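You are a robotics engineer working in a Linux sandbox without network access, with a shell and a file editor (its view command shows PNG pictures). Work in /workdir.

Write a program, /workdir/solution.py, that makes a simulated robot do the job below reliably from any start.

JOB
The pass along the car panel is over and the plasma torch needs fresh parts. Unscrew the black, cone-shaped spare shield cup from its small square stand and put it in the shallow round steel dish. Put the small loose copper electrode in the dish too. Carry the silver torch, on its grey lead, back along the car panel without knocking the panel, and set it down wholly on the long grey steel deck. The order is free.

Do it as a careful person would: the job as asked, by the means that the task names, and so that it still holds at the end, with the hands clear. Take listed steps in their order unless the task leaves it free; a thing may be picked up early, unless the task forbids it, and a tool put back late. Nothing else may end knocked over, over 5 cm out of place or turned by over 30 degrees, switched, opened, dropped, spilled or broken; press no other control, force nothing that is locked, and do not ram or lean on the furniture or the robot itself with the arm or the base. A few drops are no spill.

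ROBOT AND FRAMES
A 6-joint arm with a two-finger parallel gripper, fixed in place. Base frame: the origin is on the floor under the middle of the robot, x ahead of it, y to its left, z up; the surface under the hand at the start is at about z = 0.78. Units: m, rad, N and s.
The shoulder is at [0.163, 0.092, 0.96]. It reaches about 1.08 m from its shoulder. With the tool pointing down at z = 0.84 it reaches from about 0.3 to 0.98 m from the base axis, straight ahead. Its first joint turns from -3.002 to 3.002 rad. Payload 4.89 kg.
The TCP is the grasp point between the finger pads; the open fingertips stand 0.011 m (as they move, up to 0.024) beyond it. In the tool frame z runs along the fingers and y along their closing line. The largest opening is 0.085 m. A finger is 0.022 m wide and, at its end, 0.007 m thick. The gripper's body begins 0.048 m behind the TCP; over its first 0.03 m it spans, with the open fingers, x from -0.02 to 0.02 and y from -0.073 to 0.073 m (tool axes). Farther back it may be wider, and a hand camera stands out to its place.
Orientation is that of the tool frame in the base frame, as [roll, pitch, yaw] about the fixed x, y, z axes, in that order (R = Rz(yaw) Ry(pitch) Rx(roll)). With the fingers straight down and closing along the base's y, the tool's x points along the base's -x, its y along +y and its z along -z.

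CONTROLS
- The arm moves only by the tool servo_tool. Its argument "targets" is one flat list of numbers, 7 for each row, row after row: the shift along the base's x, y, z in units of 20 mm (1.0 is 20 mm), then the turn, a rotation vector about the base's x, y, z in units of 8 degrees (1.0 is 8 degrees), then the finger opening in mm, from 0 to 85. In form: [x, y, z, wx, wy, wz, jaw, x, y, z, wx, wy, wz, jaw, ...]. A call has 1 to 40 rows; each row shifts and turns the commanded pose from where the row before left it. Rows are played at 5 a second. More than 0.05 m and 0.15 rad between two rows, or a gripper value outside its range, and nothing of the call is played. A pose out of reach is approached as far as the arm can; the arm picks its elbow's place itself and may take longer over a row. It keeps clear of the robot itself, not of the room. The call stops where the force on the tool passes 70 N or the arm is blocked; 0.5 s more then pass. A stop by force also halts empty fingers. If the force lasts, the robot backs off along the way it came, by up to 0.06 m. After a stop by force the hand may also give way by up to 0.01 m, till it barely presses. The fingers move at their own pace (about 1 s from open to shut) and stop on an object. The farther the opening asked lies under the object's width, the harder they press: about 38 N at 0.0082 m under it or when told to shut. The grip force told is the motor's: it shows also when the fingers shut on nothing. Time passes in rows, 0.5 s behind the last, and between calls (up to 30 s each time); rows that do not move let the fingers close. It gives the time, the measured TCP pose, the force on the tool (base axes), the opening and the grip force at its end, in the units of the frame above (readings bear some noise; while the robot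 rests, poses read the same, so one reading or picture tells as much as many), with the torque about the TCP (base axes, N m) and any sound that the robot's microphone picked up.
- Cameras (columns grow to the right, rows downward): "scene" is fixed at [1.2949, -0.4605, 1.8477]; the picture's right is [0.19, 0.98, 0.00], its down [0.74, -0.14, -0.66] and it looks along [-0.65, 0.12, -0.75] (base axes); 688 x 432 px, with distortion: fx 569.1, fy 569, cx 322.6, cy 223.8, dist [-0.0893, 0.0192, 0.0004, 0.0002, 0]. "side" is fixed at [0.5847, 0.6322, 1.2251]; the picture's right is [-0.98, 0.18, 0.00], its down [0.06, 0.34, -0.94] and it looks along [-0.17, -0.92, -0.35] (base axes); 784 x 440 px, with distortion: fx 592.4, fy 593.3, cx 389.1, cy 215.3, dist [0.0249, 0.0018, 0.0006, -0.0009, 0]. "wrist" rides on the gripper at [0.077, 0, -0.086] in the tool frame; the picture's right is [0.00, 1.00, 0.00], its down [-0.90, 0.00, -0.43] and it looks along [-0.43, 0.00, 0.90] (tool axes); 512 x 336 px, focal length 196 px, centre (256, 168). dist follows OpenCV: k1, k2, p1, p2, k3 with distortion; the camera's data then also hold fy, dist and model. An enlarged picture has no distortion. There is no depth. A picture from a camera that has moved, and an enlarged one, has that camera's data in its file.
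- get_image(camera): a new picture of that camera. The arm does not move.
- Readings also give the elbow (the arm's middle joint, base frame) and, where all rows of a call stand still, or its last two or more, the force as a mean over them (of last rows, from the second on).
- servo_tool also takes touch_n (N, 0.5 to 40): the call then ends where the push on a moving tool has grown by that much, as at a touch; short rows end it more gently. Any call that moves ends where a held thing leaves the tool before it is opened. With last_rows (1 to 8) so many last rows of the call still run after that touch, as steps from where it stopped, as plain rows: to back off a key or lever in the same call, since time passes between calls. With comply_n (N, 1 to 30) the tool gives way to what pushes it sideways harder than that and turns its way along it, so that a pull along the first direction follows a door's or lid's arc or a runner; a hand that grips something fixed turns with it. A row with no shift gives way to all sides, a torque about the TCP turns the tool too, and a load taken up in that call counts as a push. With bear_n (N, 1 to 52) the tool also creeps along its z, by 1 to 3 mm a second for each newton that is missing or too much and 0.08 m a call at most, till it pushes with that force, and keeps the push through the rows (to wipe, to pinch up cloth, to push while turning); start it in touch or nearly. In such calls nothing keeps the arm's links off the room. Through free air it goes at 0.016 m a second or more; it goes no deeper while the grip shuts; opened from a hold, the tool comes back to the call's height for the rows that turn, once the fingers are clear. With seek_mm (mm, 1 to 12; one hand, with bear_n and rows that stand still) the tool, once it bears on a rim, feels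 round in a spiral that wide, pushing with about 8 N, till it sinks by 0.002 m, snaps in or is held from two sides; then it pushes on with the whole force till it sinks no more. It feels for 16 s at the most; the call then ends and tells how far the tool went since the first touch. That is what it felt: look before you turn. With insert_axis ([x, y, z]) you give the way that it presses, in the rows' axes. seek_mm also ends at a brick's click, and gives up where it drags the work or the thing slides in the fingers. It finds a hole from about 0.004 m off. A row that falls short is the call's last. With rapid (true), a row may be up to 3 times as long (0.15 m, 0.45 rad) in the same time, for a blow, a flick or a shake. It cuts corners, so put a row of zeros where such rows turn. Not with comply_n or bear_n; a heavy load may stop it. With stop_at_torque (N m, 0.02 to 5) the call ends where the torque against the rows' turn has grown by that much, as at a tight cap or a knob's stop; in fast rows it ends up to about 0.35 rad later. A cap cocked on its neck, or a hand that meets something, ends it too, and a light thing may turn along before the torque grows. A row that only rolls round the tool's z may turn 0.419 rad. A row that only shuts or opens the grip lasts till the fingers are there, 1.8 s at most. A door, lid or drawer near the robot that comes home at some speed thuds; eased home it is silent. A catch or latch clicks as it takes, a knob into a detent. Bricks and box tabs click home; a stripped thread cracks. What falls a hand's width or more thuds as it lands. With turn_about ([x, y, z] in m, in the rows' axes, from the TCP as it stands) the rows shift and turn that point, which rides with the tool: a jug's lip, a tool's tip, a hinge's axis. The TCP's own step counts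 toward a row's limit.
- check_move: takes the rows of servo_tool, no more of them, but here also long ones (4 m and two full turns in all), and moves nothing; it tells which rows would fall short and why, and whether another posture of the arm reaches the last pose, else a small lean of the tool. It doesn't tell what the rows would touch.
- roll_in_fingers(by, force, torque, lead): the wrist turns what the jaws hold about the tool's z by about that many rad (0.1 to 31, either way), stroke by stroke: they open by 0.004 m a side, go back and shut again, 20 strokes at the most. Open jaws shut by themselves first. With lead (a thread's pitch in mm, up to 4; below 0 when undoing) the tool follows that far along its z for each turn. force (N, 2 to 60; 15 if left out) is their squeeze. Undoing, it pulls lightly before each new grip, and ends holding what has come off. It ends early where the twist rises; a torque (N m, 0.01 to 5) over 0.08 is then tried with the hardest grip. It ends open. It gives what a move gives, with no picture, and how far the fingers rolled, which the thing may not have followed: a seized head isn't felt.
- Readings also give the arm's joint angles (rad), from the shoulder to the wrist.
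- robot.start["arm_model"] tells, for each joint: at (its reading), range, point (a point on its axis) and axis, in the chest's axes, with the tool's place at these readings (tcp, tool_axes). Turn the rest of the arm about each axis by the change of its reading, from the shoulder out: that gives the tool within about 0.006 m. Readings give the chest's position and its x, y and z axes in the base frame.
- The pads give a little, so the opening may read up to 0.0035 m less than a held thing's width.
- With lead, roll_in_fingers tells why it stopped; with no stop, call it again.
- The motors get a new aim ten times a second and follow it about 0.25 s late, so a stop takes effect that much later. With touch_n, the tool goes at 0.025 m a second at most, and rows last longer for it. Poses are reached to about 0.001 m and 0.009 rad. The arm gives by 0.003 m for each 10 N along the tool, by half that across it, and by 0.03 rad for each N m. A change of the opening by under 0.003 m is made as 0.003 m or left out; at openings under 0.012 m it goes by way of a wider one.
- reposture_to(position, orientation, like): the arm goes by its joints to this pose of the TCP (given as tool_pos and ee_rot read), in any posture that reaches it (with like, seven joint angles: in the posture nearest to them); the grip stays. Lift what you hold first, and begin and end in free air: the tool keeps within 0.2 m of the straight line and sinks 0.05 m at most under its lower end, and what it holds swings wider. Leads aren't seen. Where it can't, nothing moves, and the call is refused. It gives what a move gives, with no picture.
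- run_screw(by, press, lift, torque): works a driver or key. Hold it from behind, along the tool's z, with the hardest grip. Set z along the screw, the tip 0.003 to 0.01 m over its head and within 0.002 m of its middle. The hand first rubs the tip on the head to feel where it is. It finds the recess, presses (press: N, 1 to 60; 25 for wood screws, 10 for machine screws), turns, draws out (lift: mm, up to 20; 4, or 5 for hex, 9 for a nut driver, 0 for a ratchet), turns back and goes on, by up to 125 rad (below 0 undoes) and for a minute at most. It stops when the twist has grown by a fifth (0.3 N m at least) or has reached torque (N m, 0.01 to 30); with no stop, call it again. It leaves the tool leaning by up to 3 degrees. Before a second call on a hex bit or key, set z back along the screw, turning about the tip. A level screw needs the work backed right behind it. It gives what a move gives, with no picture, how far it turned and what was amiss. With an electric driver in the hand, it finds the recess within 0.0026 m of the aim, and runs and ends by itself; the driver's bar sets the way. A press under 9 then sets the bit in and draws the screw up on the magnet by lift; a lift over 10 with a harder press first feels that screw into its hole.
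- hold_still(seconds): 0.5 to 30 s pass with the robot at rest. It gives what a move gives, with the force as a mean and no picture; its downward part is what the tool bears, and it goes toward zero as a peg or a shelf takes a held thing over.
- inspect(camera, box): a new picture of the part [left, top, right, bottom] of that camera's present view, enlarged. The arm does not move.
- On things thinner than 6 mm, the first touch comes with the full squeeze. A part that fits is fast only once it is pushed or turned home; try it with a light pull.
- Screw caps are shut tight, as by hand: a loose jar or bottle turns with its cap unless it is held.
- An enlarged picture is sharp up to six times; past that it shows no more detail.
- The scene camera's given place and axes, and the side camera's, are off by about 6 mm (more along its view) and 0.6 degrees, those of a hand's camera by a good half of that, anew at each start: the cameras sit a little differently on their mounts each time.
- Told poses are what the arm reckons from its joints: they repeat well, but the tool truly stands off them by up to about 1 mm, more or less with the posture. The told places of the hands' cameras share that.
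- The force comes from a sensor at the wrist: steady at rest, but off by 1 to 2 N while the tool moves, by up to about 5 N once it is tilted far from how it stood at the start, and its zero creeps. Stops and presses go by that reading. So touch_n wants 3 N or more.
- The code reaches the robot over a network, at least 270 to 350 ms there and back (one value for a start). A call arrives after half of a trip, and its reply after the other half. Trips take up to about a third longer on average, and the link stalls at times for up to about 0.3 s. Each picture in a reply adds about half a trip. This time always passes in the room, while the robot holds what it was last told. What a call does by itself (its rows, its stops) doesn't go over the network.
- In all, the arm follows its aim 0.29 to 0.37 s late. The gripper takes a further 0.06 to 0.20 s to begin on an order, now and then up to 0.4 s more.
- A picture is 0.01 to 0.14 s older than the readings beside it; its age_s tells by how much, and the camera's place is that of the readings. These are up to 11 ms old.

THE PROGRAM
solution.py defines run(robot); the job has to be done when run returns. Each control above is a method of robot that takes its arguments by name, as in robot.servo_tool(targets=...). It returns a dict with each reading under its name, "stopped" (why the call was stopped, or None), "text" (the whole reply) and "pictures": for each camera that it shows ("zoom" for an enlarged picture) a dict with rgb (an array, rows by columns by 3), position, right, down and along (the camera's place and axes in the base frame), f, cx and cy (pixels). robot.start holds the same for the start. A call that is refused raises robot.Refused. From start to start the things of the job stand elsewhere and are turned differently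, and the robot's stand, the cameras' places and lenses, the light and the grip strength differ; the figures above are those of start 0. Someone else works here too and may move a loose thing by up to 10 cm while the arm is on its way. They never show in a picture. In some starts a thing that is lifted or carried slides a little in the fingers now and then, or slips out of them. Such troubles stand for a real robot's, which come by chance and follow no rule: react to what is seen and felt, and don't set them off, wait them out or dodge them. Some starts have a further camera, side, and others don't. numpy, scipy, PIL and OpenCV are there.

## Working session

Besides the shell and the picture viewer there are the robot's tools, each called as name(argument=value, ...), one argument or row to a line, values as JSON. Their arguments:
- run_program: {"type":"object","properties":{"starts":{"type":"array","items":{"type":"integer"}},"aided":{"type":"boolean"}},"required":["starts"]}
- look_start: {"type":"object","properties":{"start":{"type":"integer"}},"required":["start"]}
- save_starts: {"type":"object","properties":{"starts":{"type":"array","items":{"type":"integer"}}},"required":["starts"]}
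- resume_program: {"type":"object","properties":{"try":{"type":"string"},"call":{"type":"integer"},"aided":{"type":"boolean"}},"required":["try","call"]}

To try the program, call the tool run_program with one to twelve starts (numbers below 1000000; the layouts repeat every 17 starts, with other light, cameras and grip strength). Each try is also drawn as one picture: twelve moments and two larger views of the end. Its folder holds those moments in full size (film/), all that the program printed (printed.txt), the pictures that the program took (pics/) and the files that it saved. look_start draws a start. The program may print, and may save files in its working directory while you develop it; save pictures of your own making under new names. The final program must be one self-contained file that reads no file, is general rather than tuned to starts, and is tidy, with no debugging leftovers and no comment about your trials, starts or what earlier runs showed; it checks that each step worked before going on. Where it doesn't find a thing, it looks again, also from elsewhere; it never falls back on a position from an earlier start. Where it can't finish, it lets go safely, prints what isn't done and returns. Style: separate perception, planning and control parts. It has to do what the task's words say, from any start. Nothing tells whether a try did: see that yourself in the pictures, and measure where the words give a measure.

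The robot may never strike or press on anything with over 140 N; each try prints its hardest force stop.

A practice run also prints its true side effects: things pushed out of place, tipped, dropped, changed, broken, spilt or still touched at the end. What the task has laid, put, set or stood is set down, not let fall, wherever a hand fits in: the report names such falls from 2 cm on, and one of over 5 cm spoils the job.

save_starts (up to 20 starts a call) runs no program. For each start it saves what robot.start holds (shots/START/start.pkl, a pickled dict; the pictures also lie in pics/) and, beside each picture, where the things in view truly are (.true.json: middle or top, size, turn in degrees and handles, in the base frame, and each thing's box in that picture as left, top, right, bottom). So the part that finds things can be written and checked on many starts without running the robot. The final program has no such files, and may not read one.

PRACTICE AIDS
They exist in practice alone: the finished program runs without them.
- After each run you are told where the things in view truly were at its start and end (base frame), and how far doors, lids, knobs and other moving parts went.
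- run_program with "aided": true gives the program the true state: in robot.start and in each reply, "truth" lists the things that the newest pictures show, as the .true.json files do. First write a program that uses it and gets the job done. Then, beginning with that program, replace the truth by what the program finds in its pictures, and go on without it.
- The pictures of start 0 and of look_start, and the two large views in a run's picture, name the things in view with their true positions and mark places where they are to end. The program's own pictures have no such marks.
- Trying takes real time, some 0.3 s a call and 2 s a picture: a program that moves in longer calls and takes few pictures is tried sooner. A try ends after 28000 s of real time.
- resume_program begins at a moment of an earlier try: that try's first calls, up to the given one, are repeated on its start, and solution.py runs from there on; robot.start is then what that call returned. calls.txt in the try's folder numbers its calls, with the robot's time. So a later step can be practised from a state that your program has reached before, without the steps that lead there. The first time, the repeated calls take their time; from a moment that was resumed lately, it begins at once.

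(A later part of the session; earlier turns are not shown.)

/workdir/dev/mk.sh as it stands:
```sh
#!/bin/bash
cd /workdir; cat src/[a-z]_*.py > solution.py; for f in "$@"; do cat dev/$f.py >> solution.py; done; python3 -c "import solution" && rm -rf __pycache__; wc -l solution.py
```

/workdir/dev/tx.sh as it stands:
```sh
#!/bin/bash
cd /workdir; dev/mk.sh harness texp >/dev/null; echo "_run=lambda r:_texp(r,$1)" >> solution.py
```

resume_program(
  try="038_start2012",
  call=26,
  aided=true,
)

```text
start 2012: the program ran to its end; ended at 124 s after 37 calls; force stops 0; side effects: none; picture: runs/042_start2012/film.png
truly, at the start (base frame, m): left cup stand middle [0.646, -0.132, 0.797], turned 135.0 degrees; spare shield cup middle [0.646, -0.132, 0.84], turned 135.0 degrees; steel parts dish middle [0.75, -0.026, 0.801], turned -51.0 degrees; spare electrode middle [0.706, 0.174, 0.785], turned 0.0 degrees; plasma torch middle [0.298, -0.636, 0.871], turned 133.0 degrees; steel deck top [1.138, -0.502, 0.78], turned 135.0 degrees; near right strap nut middle [0.598, -0.465, 0.812], turned 135.0 degrees; near right strap middle [0.625, -0.466, 0.805], turned to -0.0 degrees (shut 0.0, open 50.0); tape measure middle [0.592, 0.105, 0.813], turned -145.0 degrees
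truly, at the end (base frame, m): left cup stand middle [0.646, -0.132, 0.797], turned 135.0 degrees; spare shield cup middle [0.646, -0.132, 0.84], turned 135.0 degrees; steel parts dish middle [0.75, -0.026, 0.801], turned -51.0 degrees; spare electrode middle [0.706, 0.174, 0.785], turned 0.0 degrees; plasma torch middle [0.704, -0.299, 0.871], turned 124.0 degrees; steel deck top [1.138, -0.502, 0.78], turned 135.0 degrees; shield cup middle [0.797, -0.237, 0.808], turned 124.0 degrees; near right strap middle [0.625, -0.466, 0.805], turned to 0.0 degrees (shut 0.0, open 50.0); near right strap nut middle [0.598, -0.465, 0.812], turned 135.0 degrees
truly, parts that move: near right strap turns from 0 (shut) to 50 (open) degrees: -0 at the start, -0 to -0 on the way, 0 at the end
stop None 0.9413
grip (0.350,-0.520,0.9411) h43 F [ 0.1  2.4 -0.4] T [0.02 0.01 0.08] gap 0.0359 off [ 21.   0. -70.] y 44.0 t 90
0.0 (0.351,-0.521,0.9594) h43 F [ -1.8   1.  -15.5] T [ 0.09 -0.04 -0.29] gap 0.0359 off [ 22.  -0. -70.] y 42.0 t 89
1.0 (0.319,-0.470,0.9598) h43 F [ -1.1  -0.1 -15.5] T [-0.03 -0.08  0.01] gap 0.0355 off [ 24.   0. -70.] y 43.0 t 87
2.0 (0.319,-0.198,0.9600) h43 F [ -1.9   0.1 -16.2] T [-0.1   0.07  0.05] gap 0.0355 off [ 24.   1. -71.] y 43.0 t 86
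3.0 (0.320,-0.167,0.9979) h43 F [ -1.8  -0.2 -18.2] T [-0.12 -0.04  0.09] gap 0.0359 off [ 27.   0. -75.] y 43.0 t 83
4.0 (0.331,-0.145,0.9979) h43 F [ -2.2   0.2 -17.7] T [-0.16 -0.1   0.09] gap 0.0359 off [ 26.  -0. -75.] y 43.0 t 83
4.2 (0.356,-0.100,0.9980) h43 F [ -2.6   1.  -17. ] T [-0.04  0.06 -0.14] gap 0.0359 off [ 21.   0. -87.] y 43.0 t 85
4.4 (0.379,-0.056,0.9984) h43 F [ -3.7   2.5 -17.1] T [ 0.21  0.09 -0.45] gap 0.0363 off [  11.    4. -106.] y 42.0 t 88
5.0 (0.391,-0.030,0.9982) h43 F [ -3.6   3.  -15.5] T [ 0.21  0.15 -0.47] gap 0.0363 off [   7.    6. -109.] y 41.0 t 91
5.2 (0.416,0.024,0.9973) h43 F [ -4.4   2.8 -15.9] T [ 0.1   0.11 -0.53] gap 0.0367 off [   5.    6. -110.] y 41.0 t 92
stopped stopped in row 6: the held thing left the tool; the commande
```

```bash
cd /workdir && dev/tx.sh "DEPTH=0.023,FOLLOW=0.3,HIGH=0.034"
```

```text
(no output)
```

resume_program(
  try="038_start2012",
  call=26,
  aided=true,
)

```text
start 2012: the program ran to its end; ended at 153 s after 61 calls; force stops 0; side effects: none; picture: runs/043_start2012/film.png
truly, at the start (base frame, m): left cup stand middle [0.646, -0.132, 0.797], turned 135.0 degrees; spare shield cup middle [0.646, -0.132, 0.84], turned 135.0 degrees; steel parts dish middle [0.75, -0.026, 0.801], turned -51.0 degrees; spare electrode middle [0.706, 0.174, 0.785], turned 0.0 degrees; plasma torch middle [0.298, -0.636, 0.871], turned 133.0 degrees; steel deck top [1.138, -0.502, 0.78], turned 135.0 degrees; near right strap nut middle [0.598, -0.465, 0.812], turned 135.0 degrees; near right strap middle [0.625, -0.466, 0.805], turned to -0.0 degrees (shut 0.0, open 50.0); tape measure middle [0.592, 0.105, 0.813], turned -145.0 degrees
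truly, at the end (base frame, m): left cup stand middle [0.646, -0.132, 0.797], turned 135.0 degrees; spare shield cup middle [0.646, -0.132, 0.84], turned 135.0 degrees; steel parts dish middle [0.75, -0.026, 0.801], turned -51.0 degrees; spare electrode middle [0.706, 0.174, 0.785], turned 0.0 degrees; plasma torch middle [0.837, -0.225, 0.872], turned 120.0 degrees; steel deck top [1.138, -0.502, 0.78], turned 135.0 degrees; shield cup middle [0.935, -0.17, 0.81], turned 120.0 degrees; near right strap middle [0.625, -0.466, 0.805], turned to -0.0 degrees (shut 0.0, open 50.0); near right strap nut middle [0.598, -0.465, 0.812], turned 135.0 degrees
truly, parts that move: near right strap turns from 0 (shut) to 50 (open) degrees: -0 at the start, -0 to -0 on the way, -0 at the end
stop None 0.9387
grip (0.350,-0.520,0.9387) h43 F [ 0.2  2.2 -0.4] T [-0.    0.03  0.09] gap 0.0359 off [ 21.   0. -68.] y 44.0 t 90
0.0 (0.350,-0.520,0.9569) h43 F [ -1.2   1.5 -15.6] T [-0.06 -0.   -0.25] gap 0.0355 off [ 23.   0. -68.] y 42.0 t 89
1.0 (0.319,-0.470,0.9565) h43 F [ -1.   -0.1 -15.8] T [-0.11 -0.01  0.09] gap 0.0355 off [ 24.   0. -68.] y 43.0 t 87
2.0 (0.319,-0.197,0.9567) h43 F [ -1.9   0.6 -16.3] T [-0.2  -0.01  0.06] gap 0.0355 off [ 24.   0. -69.] y 43.0 t 87
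3.0 (0.318,-0.167,0.9723) h43 F [ -1.6   0.1 -17.4] T [-0.17  0.05  0.1 ] gap 0.0355 off [ 26.  -0. -69.] y 43.0 t 84
4.0 (0.331,-0.145,0.9728) h44 F [ -1.8   0.7 -17.7] T [-0.12  0.13 -0.02] gap 0.0355 off [ 25.   0. -71.] y 44.0 t 85
4.1 (0.343,-0.123,0.9723) h44 F [ -2.9   1.3 -17.2] T [-0.08 -0.   -0.16] gap 0.0359 off [ 24.   1. -72.] y 44.0 t 86
4.2 (0.355,-0.100,0.9728) h42 F [ -2.5   0.7 -17.2] T [-0.06  0.07 -0.07] gap 0.0359 off [ 23.  -0. -73.] y 42.0 t 86
4.3 (0.366,-0.078,0.9724) h41 F [ -3.1   0.9 -17.2] T [-0.05  0.06 -0.13] gap 0.0359 off [ 23.  -0. -73.] y 40.0 t 87
4.4 (0.380,-0.056,0.9734) h38 F [ -2.9   1.  -17.2] T [-0.14  0.1  -0.05] gap 0.0359 off [ 22.   0. -74.] y 38.0 t 87
5.0 (0.391,-0.030,0.9740) h37 F [ -3.1   1.1 -17.1] T [-0.08  0.09 -0.08] gap 0.0359 off [ 21.   0. -76.] y 37.0 t 88
5.1 (0.403,-0.002,0.9725) h36 F [ -3.6   1.1 -16.4] T [-0.09  0.14 -0.1 ] gap 0.0359 off [ 18.   0. -79.] y 36.0 t 90
5.2 (0.416,0.024,0.9729) h34 F [ -3.6   0.9 -17.2] T [-0.09  0.08 -0.02] gap 0.0359 off [ 20.   0. -79.] y 34.0 t 90
5.3 (0.427,0.051,0.9725) h34 F [ -4.3   1.1 -17.1] T [-0.04  0.11 -0.09] gap 0.0359 off [ 19.   0. -79.] y 34.0 t 90
5.4 (0.439,0.078,0.9733) h32 F [ -4.    1.2 -17.3] T [-0.09  0.09 -0.08] gap 0.0359 off [ 18.   1. -79.] y 32.0 t 90
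6.0 (0.440,0.107,0.9725) h31 F [ -4.    0.7 -17. ] T [-0.07  0.05  0.01] gap 0.0359 off [ 18.  -1. -79.] y 31.0 t 90
6.1 (0.439,0.135,0.9737) h31 F [ -3.8   0.5 -17.1] T [-0.06  0.06 -0.02] gap 0.0359 off [ 18.  -0. -81.] y 31.0 t 90
6.2 (0.439,0.162,0.9727) h31 F [ -4.1   0.8 -17.1] T [-0.13  0.12  0.03] gap 0.0359 off [ 14.  -1. -88.] y 31.0 t 91
open (0.439,0.163,0.9607) h31 F [ 0.1 -0.1  0.1] T [-0.01  0.04 -0.01] gap 0.071 off [  9.   1. -89.] y 30.0 t 90
```

```bash
cd /workdir && ls src dev runs | head -120 && wc -l src/*.py && cat dev/mk.sh && cat dev/tx.sh
```

```text
dev:
a.png
awk.py
b.png
cdrop.py
cs.py
drag.py
ds.py
ed.py
ewk.py
gather.py
geo.py
harness.py
lane.py
lay.py
m_scene0.png
m_scene1.png
m_wrist0.png
m_wrist1.png
mk.sh
mont.py
pin.txt
pm.py
pure_028.py
pure_034.py
rl.py
show.py
sol.py
summ.py
t_cl.py
t_cop.py
t_cup.py
t_cup2.py
t_deck.py
t_deck2.py
t_deck3.py
t_deck4.py
t_deck5.py
t_dish.py
t_dish2.py
t_el.py
t_fr.py
t_ly.py
t_ly2.py
t_ly3.py
t_ly4.py
t_pin.py
t_t.py
t_t2.py
t_tf.py
t_tf2.py
t_tm.py
t_torch10.py
t_torch9.py
tcar.py
tdrop.py
texp.py
tx.sh
x1.py
x2.py
x3.py
xlib.py

runs:
002_start0
003_start0
004_start0
005_start0
006_start0
007_start0
008_start0
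009_start8
010_start1
010_start2
011_start10
011_start11
011_start3
011_start4
011_start5
011_start6
011_start7
011_start9
012_start12
012_start13
012_start14
012_start15
012_start16
012_start17
012_start18
012_start19
012_start20
012_start21
012_start25
012_start7
013_start0
013_start20
013_start5
013_start9
014_start0
014_start16
014_start18
014_start19
014_start20
014_start22
014_start23
014_start24
014_start26
014_start5
014_start7
014_start9
015_start22
015_start26
015_start27
015_start28
015_start29
015_start30
015_start31
015_start32
015_start33
015_start5
   70 src/a_head.py
  121 src/b_view.py
  113 src/c_deck.py
  138 src/d_outline.py
  217 src/e_parts.py
  154 src/f_scene.py
  277 src/g_plan.py
  130 src/h_arm.py
  504 src/i_job.py
 1724 total
#!/bin/bash
cd /workdir; cat src/[a-z]_*.py > solution.py; for f in "$@"; do cat dev/$f.py >> solution.py; done; python3 -c "import solution" && rm -rf __pycache__; wc -l solution.py
#!/bin/bash
cd /workdir; dev/mk.sh harness texp >/dev/null; echo "_run=lambda r:_texp(r,$1)" >> solution.py
```

```bash
cd /workdir && cat src/i_job.py
```

```text
# ---------------------------------------------------------------------------------------------
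# Control: the job
# ---------------------------------------------------------------------------------------------
@dataclass
class Load:
    """A part in the fingers."""
    name: str
    hang: float  # how far it hangs under the TCP
    gap: float  # the gap that it was taken with
    taper: float = 0.0  # how far it slides for each metre that the gap shrinks
    swing: float = 0.0  # how much lower it can slide and swing while the gap stays the same
    ahead: float = 0.0  # how far its middle lies ahead of the TCP

    def check(self, gap):
        if gap < 0.6 * self.gap:
            raise Setback(f"the {self.name} has slipped out of the fingers")

    def hang_at(self, gap):
        """How far it may hang at most, now that the fingers have this gap."""
        shrink = self.gap - gap
        slide = CUP_SKIRT - 0.006 + self.taper * shrink if self.taper and shrink > 0.001 else 0.0
        return self.hang + self.swing + slide


class Job:
    ATTEMPTS = 5
    # Azimuth and lean (degrees) of the views on a sweep; radius, height and turn (degrees) of each sweep.
    STATIONS = ((-80, -8), (-60, -8), (-40, -8), (-15, -8), (15, -8), (-5, -32))
    SWEEPS = ((0.56, SURVEY_Z + 0.01, 0), (0.61, SURVEY_Z + 0.07, 10))
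    # Turn (degrees), push that holds the loose stand by friction (N), and whether to try lifting afterwards.
    STROKES = ((288, 40, False), (292, 6, True), (96, 6, True), (48, 50, False), (288, 6, True), (256, 6, True))

    def __init__(self, robot):
        self.arm, self.refusal = Arm(robot), robot.Refused
        self.scene = self.route = None
        self.strokes = list(self.STROKES)
        self.nudges_tried = []
        self.dish_in_doubt = False
        self.collisions = 0

    # ----- looking ---------------------------------------------------------------------------
    def sweep(self, radius, z, turn):
        """Pictures of the work place from an arc about the robot."""
        self.arm.rise_to(z)
        views = []
        for azimuth, lean in np.radians(np.add(self.STATIONS, (turn, 0))):
            self.arm.move(Pose(radius * direction(azimuth), azimuth + np.pi, lean).at(z))
            views.append(self.arm.look())
        return views

    def look_round(self):
        """Sweep until both the deck and the torch are seen."""
        views = []
        for radius, z, turn in self.SWEEPS:
            views += self.sweep(radius, z, turn)
            if self.scene is None:
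                deck = find_deck(views)
                self.scene = deck and Scene(deck)
            if self.scene and self.scene.see_torch(views, radius * direction(np.radians(-35)), 0.6):
                break
        return views

    def scan_deck(self, closer=False):
        """Pictures along the deck; the closer ones are taken from both of its sides."""
        deck, views = self.scene.deck, []
        facing = self.arm.reach.inner_heading(deck.end, deck.angle + np.pi / 2)
        if closer:
            stations = [(along, heading, SURVEY_Z - 0.1) for heading, order in ((facing, 1), (facing + np.pi, -1))
                        for along in (0.1, 0.28, 0.46, 0.64)[::order]]
        else:
            stations = [(along, facing, SURVEY_Z) for along in (0.43, 0.16)]
        for along, heading, z in stations:
            place = self.arm.reach.drawn_in(deck.point(along, 0, z) + 0.035 * direction(heading))
            self.hover(Pose(place, heading), z)
            views.append(self.arm.look())
        return views

    def circle_dish(self):
        """Slanting pictures that show what lies under the dish's rim, on its outside."""
        reach, dish, views = self.arm.reach, self.scene.dish, []
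        for turn in np.radians([-135, -45, 45, 135]) if dish else []:
            heading = reach.inward(dish.centre) + turn
            self.hover(Pose(reach.drawn_in(at_height(dish.centre + 0.13 * direction(heading), HOVER_Z)), heading))
            views.append(self.arm.look())
        return views

    def search(self, name, see):
        """Look for a thing from here, then along the deck, then round the dish, then along the deck more closely."""
        self.arm.rise_to(HOVER_Z + 0.08)
        for look in (lambda: [self.arm.look()], self.scan_deck, self.circle_dish, lambda: self.scan_deck(closer=True)):
            views = look()
            if views and see(views):
                return
        raise Missing(f"the {name} is not seen on the deck")

    def survey(self):
        views = self.look_round()
        if self.scene is None:
            raise Setback("the deck is not seen")
        scene, above = self.scene, self.scan_deck()
        scene.deck = fit_deck_edges(views + above, scene.deck)
        for see in (scene.see_dish, scene.see_cup, scene.see_electrode):
            see(above) or see(views + above)
        scene.see_clutter(views + above)

    def make_sure_of_dish(self):
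        if self.scene.dish is None or self.dish_in_doubt:
            self.search("dish", self.scene.see_dish)
            self.dish_in_doubt = False

    def check_dish(self):
        """Look into the dish from two sides, or until both parts are seen in it."""
        scene, arm = self.scene, self.arm
        wanted = [name for name in ("electrode", "cup") if name != "cup" or not scene.cup_screwed_on]
        for turn in (0, np.pi / 2):
            heading = self.arm.reach.inner_heading(scene.dish.centre, arm.heading + turn) if turn else arm.heading
            self.hover(Pose(scene.dish.centre - 0.04 * direction(heading), heading), HOVER_Z + 0.04)
            if not scene.see_dish([arm.look()], 0.13):
                self.search("dish", scene.see_dish)
                continue
            views = [arm.look_closely(at_height(scene.dish.centre, DISH_RIM_Z), 0.1)]
            if "cup" in wanted and scene.see_cup(views):
                wanted.remove("cup")
            if "electrode" in wanted and scene.see_electrode(views):
                wanted.remove("electrode")
            if not wanted:
                return
        for name in wanted:
            if scene.in_dish(getattr(scene, name)):
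                setattr(scene, name, None)

    # ----- moving ----------------------------------------------------------------------------
    def hover(self, pose, z=HOVER_Z):
        """Go over everything to a place above the pose."""
        arm, obstacles = self.arm, self.scene.obstacles()
        z = min(max(z, travel_height(pose.position, pose.position, FINGERTIP, obstacles)), arm.reach.ceiling(pose))
        if z < pose.position[2]:
            raise Setback("the place is out of reach")
        arm.rise_to(max(z, travel_height(arm.position, pose.position, FINGERTIP, obstacles)))
        arm.move(Pose(arm.reach.drawn_in(at_height(pose.position, arm.position[2])), pose.heading))
        if pose.lean or np.linalg.norm(pose.at(z).position - arm.position) > 0.003:
            arm.move(pose.at(z))

    def grip(self, name, least, most):
        self.arm.set_jaw(0)
        if not least < self.arm.gap < most:
            trouble = Setback if self.arm.gap < most else NoRoom
            raise trouble(f"the fingers shut to {1000 * self.arm.gap:.0f} mm on the {name}")

    def release(self, z):
        """Open a little, so as to touch nothing beside, and draw up."""
        self.arm.set_jaw(min(self.arm.gap + 0.016, OPEN_JAW))
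        self.arm.rise_to(max(z, self.arm.position[2] + 0.03), speed=0.08)
        self.arm.set_jaw(OPEN_JAW)

    def let_go(self):
        """After a setback: set down whatever is still held, and get the hand clear."""
        arm = self.arm
        try:
            arm.wait(4)
            if arm.jaw == 0 and arm.gap > 0.005 and arm.lower_to_touch(DECK_Z + FINGERTIP, 5):
                arm.ease_to(arm.weightless)
            self.release(max(HOVER_Z, arm.position[2] + 0.06))
        except (Setback, self.refusal) as setback:
            print(f"Could not draw back: {setback}")

    def carry(self, load, pose):
        """Carry a part to above the pose, as low as is safe, and turn it there; feel all along that it is held."""
        scene, arm = self.scene, self.arm
        for _ in range(40):
            load.check(arm.gap)
            via, z = plan_carry(arm.position, pose.position, load.hang_at(arm.gap), scene.obstacles(load.name),
                                scene.deck)
            if arm.position[2] < z - 0.003 or arm.pose.lean:
                arm.rise_to(z, speed=0.04)
            elif level_distance(arm.position, pose.position) > 0.003:
                target = arm.position + (via - arm.position) * 0.04 / max(level_distance(arm.position, via), 0.04)
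                arm.move(arm.reach.swung_to(arm.pose, target).at(max(z, arm.position[2] - 0.03)), speed=0.05)
            elif abs(wrap(pose.heading - arm.heading)) > 0.03:
                arm.move(pose.at(arm.position[2]))
            else:
                return
        raise Setback(f"the {load.name} did not arrive")

    def put_in_dish(self, load):
        scene, arm = self.scene, self.arm

        def plan():
            return plan_drop(scene, load.name, load.hang, load.gap + 0.016, load.ahead, arm.heading, arm.reach)

        for _ in range(self.ATTEMPTS):
            expected = scene.dish.centre
            self.carry(load, plan())
            if not scene.see_dish([arm.look()], 0.13):
                self.search("dish", scene.see_dish)
            elif level_distance(expected, scene.dish.centre) < 0.015:
                break
        else:
            raise Setback("the dish does not stay in place")
        drop = plan()
        self.carry(load, drop)
        arm.lower_to_touch(drop.position[2] - 0.008, 4)
        load.check(arm.gap)
        if arm.position[2] > DISH_FLOOR_Z + load.hang_at(arm.gap) + 0.014:
            raise Setback(f"the {load.name} met something above the dish's floor")
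        self.release(HOVER_Z + 0.04)
        self.check_dish()

    # ----- the electrode ---------------------------------------------------------------------
    def electrode_stays(self, half, tolerance):
        """Look closely; tells whether the electrode still waits about where it was last seen."""
        scene, before = self.scene, self.scene.electrode.centre
        if not scene.see_electrode([self.arm.look_closely(before, half)], 0.1):
            scene.electrode = None
            return False
        return level_distance(before, scene.electrode.centre) < tolerance and not scene.electrode_placed()

    def reach_electrode(self):
        """Bring the open fingers down to the electrode, looking on the way down that it still lies there."""
        scene, arm = self.scene, self.arm
        for _ in range(self.ATTEMPTS):
            if scene.electrode is None:
                self.search("electrode", scene.see_electrode)
            if scene.electrode_placed():
                return False
            self.hover(plan_electrode_grasp(scene, arm.reach))
            if not self.electrode_stays(0.06, 0.025):
                continue
            grasp = plan_electrode_grasp(scene, arm.reach, like=arm.pose)
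            sighted, arm.jaw = scene.electrode.centre, ELECTRODE_JAW
            arm.move(grasp.at(min(arm.position[2], arm.reach.ceiling(grasp))))
            arm.move(grasp.at(grasp.position[2] + 0.025), touch_n=6)
            if self.electrode_stays(0.035, 0.012):
                grasp.position += at_height(scene.electrode.centre - sighted, 0.0)
                arm.move(grasp, touch_n=5)
                return True
        raise Setback("the electrode does not stay in place")

    def grip_electrode(self):
        """Shut on the electrode. If it lies behind the fingers, slide back to it first, and out again with it."""
        arm, start = self.arm, self.arm.pose
        back = float((start.position - self.scene.electrode.centre) @ direction(start.heading)) - 0.003
        self.scene.electrode = None
        if back > 0.005:
            arm.try_move(Pose(start.position - back * direction(start.heading), start.heading), 0.02, touch_n=15)
        self.grip("electrode", 0.007, 0.028)
        if back > 0.005:
            arm.move(start.at(start.position[2] + 0.002), speed=0.02)
        return Load("electrode", ELECTRODE_HANG + ELECTRODE_LENGTH / 2 * np.sin(start.lean), arm.gap)

    def move_electrode(self):
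        self.make_sure_of_dish()
        if self.reach_electrode():
            self.put_in_dish(self.grip_electrode())
        else:
            self.check_dish()

    # ----- the cup ---------------------------------------------------------------------------
    def locate_cup(self):
        """Look at the cup from opposite sides, until both pictures show it in one place."""
        scene, arm = self.scene, self.arm
        for turns in np.radians([(25, -155), (25, -155), (115, -65), (70, -110), (115, -65)]):
            if scene.cup is None:
                self.search("cup", scene.see_cup)
            middle, views = scene.cup.centre, []
            for turn in turns:
                self.hover(Pose(middle, arm.reach.inward(middle) + turn))
                views.append(arm.look_closely(middle, 0.075))
            if scene.pin_cup(views) and level_distance(scene.cup.centre, middle) < 0.02:
                return
        raise Setback("the cup is not seen in the same place twice")

    def grip_cup(self, grasp):
        arm, cup = self.arm, self.scene.cup
        arm.jaw = CUP_JAW
        arm.move(grasp.at(arm.position[2]))
        arm.try_move(grasp, touch_n=6)
        arm.wait()
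        arm.weightless = arm.upward_force
        if arm.position[2] > max(grasp.position[2] + 0.005, cup.point(CUP_SKIRT)[2] + 0.012):
            raise NoRoom("the hand met something on its way down to the cup")
        if self.scene.cup_has_moved(arm.look(masked=False)):
            raise Setback("the cup is no longer between the fingers")
        self.grip("cup", 2 * CUP_R - 0.004, 2 * CUP_R + 0.004)
        if cup.upright:
            return Load("cup", CUP_HANG, arm.gap, taper=(CUP_NECK - CUP_SKIRT) / (CUP_R - CUP_NECK_R) / 2)
        return Load("cup", FINGERTIP + 0.002, arm.gap, swing=CUP_HEIGHT - 0.012,
                    ahead=float((cup.point(CUP_HEIGHT / 2) - arm.position) @ direction(arm.heading)))

    def comes_off(self, load):
        """Lift the cup; if the stand comes with it, as weight or picture tell, set both down again."""
        scene, arm = self.scene, self.arm
        seat = arm.position
        self.strokes.insert(0, (0, 0, True))
        scene.cup_screwed_on = False
        arm.move_z(seat[2] + 0.014, speed=0.02)
        arm.wait(3)
        if arm.gap < load.gap - 0.002:
            raise Setback("the cup slid in the fingers as it was lifted")
        weight = arm.weightless - arm.upward_force
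        if weight < 3.0:
            return True
        if weight < 4.2:
            self.carry(load, Pose(seat - 0.04 * direction(arm.heading), arm.heading))
            if scene.see_stand([arm.look()], 0.015):
                return True
            self.carry(load, Pose(seat, arm.heading))
        self.strokes.pop(0)
        scene.cup_screwed_on = True
        arm.lower_to_touch(seat[2], 5)
        return False

    def unscrew_cup(self):
        """Turn the cup stroke by stroke; ends with it held clear of the stand."""
        arm, seat = self.arm, self.scene.cup.mouth + CUP_HANG * UP
        while self.strokes:
            load = self.grip_cup(Pose(seat, arm.reach.inward(seat) - np.radians(155)))
            angle, press, try_lifting = self.strokes.pop(0)
            stopped = angle and arm.twist(np.radians(angle), press)
            if stopped:
                raise Setback(f"the cup did not turn: {stopped}")
            if try_lifting and self.comes_off(load):
                return load
            arm.set_jaw(CUP_JAW)
            arm.move_z(seat[2] + 0.012)
        raise Setback("the cup does not come off its stand")

    def nudge_cup(self):
        """Push or roll the lying cup with the shut fingertips, away from what it lies against."""
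        arm, nudge = self.arm, plan_cup_nudge(self.scene, self.arm.reach, self.nudges_tried)
        self.nudges_tried.append(nudge.kind)
        self.hover(nudge.start)
        arm.set_jaw(0)
        arm.move_z(nudge.start.position[2] + 0.012, touch_n=4)
        if nudge.kind != "roll":
            arm.try_move(nudge.start, touch_n=4)
            arm.try_move(Pose(arm.position + nudge.shift, nudge.start.heading), touch_n=6)
        elif arm.lower_to_touch(nudge.start.position[2] - 0.012, 3):
            arm.play([(nudge.shift / 9, np.zeros(3))] * 9, bear_n=4)
        self.scene.cup = nudge.result
        arm.rise_to(HOVER_Z, speed=0.05)
        arm.set_jaw(OPEN_JAW)

    def take_cup(self):
        """Get the cup into the fingers, wherever it is; returns None if it is in the dish already."""
        scene = self.scene
        for _ in range(self.ATTEMPTS):
            self.locate_cup()
            if scene.cup_on_stand():
                return self.unscrew_cup()
            if scene.cup_placed():
                return None
            try:
                grasp = plan_cup_grasp(scene, self.arm.reach)
                self.hover(grasp)
                return self.grip_cup(grasp)
            except NoRoom:
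                if scene.cup.upright:
                    raise
                self.release(HOVER_Z)
                self.nudge_cup()
        raise Setback("the cup lies too close to other things")

    def move_cup(self):
        self.make_sure_of_dish()
        load = self.take_cup()
        if load:
            self.scene.cup, self.nudges_tried = None, []
            self.put_in_dish(load)
        else:
            self.check_dish()

    # ----- the torch -------------------------------------------------------------------------
    def check_torch(self, near, angle):
        """Look at the torch from its side; it counts as unknown unless it is seen."""
        views = []
        for ahead in (0.07, 0.0):
            place = self.arm.reach.drawn_in(at_height(near + ahead * direction(angle), SURVEY_Z - 0.02))
            self.hover(Pose(place, self.arm.reach.inner_heading(place, angle + np.pi / 2)), place[2])
            views.append(self.arm.look())
        self.scene.torch = None
        return self.scene.see_torch(views, near, 0.15)

    def reach_torch(self):
        """Bring the open fingers round the grip block, looking from just above that it still stands there."""
        scene, arm = self.scene, self.arm
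        for _ in range(self.ATTEMPTS):
            near, angle = (scene.torch.centre, scene.torch.angle) if scene.torch else (arm.position, arm.heading)
            if not self.check_torch(near, angle):
                self.look_round()
                if scene.torch is None:
                    raise Missing("the torch is not seen standing anywhere")
                continue
            torch = scene.torch
            if scene.torch_on_deck():
                return False
            arm.jaw = TORCH_JAW
            arm.move(Pose(torch.centre, torch.angle).at(BLOCK_TOP_Z + 0.08))
            block = find_block(arm.look(masked=False), torch.centre, torch.angle, [BLOCK_TOP_Z])
            if block and level_distance(block.centre, torch.centre) < 0.014:
                arm.move(Pose((block.centre + torch.centre) / 2, torch.angle).at(BLOCK_TOP_Z + 0.035))
                arm.move_z(TORCH_GRIP_Z, touch_n=6)
                return True
        raise Setback("the torch does not stay in place")

    def block_height(self):
        """How far the grip block's top stands above the TCP, or None where it is not made out."""
        tcp = self.arm.position
        block = find_block(self.arm.look(masked=False), tcp, self.arm.heading, tcp[2] + np.arange(-0.02, 0.036, 0.002))
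        return block and block.centre[2] - tcp[2]

    def grip_torch(self):
        self.arm.wait()
        self.arm.weightless = self.arm.upward_force
        self.grip("torch", BLOCK_WIDTH - 0.004, BLOCK_WIDTH + 0.005)
        return self.block_height()

    def set_torch_down(self):
        if not self.arm.lower_to_touch(TORCH_GRIP_Z - 0.01, 10):
            raise Setback("nothing bears the torch here")
        self.arm.ease_to(self.arm.weightless - 3)

    def move_torch(self):
        scene, arm = self.scene, self.arm
        if self.route is None:
            self.note_changes()
        if not self.reach_torch():
            return
        self.route = self.route or plan_torch_route(scene)
        scene.torch = None
        seated, slid = self.grip_torch(), 0.0
        for index, point in enumerate(self.route.ahead_of(arm.position)):
            if slid > 0.014 and point[2] <= TORCH_LOW:
                self.set_torch_down()
                arm.set_jaw(arm.gap + 0.008)
                arm.move_z(TORCH_GRIP_Z, touch_n=6)
                seated, slid = self.grip_torch(), 0.0
                arm.move_z(TORCH_GRIP_Z + TORCH_LOW, speed=0.04)
            if index == 0:
                arm.move_z(TORCH_GRIP_Z + point[2], speed=0.04)
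            else:
                arm.move(Pose(point + (TORCH_GRIP_Z + slid) * UP, self.route.heading), touch_n=25)
            if arm.gap < BLOCK_WIDTH - 0.006:
                raise Setback("the torch has slipped out of the fingers")
            height = self.block_height()
            if None not in (seated, height):
                slid = max(0.0, seated - height - 0.004)
        self.set_torch_down()
        arm.set_jaw(TORCH_JAW)
        self.release(BLOCK_TOP_Z + 0.1)
        self.check_torch(arm.position, arm.heading)

    def note_changes(self):
        """See afresh what stands on the deck."""
        scene, views = self.scene, self.scan_deck()
        scene.see_dish(views)
        if scene.stand:
            scene.see_stand(views, 0.12)
        scene.see_clutter(views)

    # ----- the whole -------------------------------------------------------------------------
    def attempt(self, what, step):
        """Try a step, and let go if it fails; tells whether trying again could help. Two collisions end all work."""
        if self.collisions > 1:
            return False
        try:
            step()
        except (Setback, self.refusal) as setback:
            print(f"While trying to {what}: {setback}.")
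            self.let_go()
            self.dish_in_doubt = True
            self.collisions += isinstance(setback, Collision)
            return not isinstance(setback, Missing)
        return True

    def work(self, goals):
        self.attempt("survey the work place", self.survey)
        for _ in range(2 if self.scene else 0):
            for what, step, done in goals:
                for _ in range(self.ATTEMPTS):
                    if done(self.scene) or not self.attempt(what, step):
                        break
            if self.scene.dish:
                self.attempt("look into the dish", self.check_dish)
            if all(done(self.scene) for _, _, done in goals):
                break
        self.attempt("draw back", lambda: self.arm.rise_to(SURVEY_Z))

    def run(self):
        goals = (("put the electrode in the dish", self.move_electrode, Scene.electrode_placed),
                 ("put the cup in the dish", self.move_cup, Scene.cup_placed),
                 ("set the torch on the deck", self.move_torch, Scene.torch_on_deck))
        self.work(goals)
        left = [what for what, _, done in goals if not (self.scene and done(self.scene))]
        if left:
            print(f"Not done: {'; '.join(left)}.")
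        else:
            print("Cup and electrode are in the dish, the torch is on the deck.")


def run(robot):
    Job(robot).run()
```

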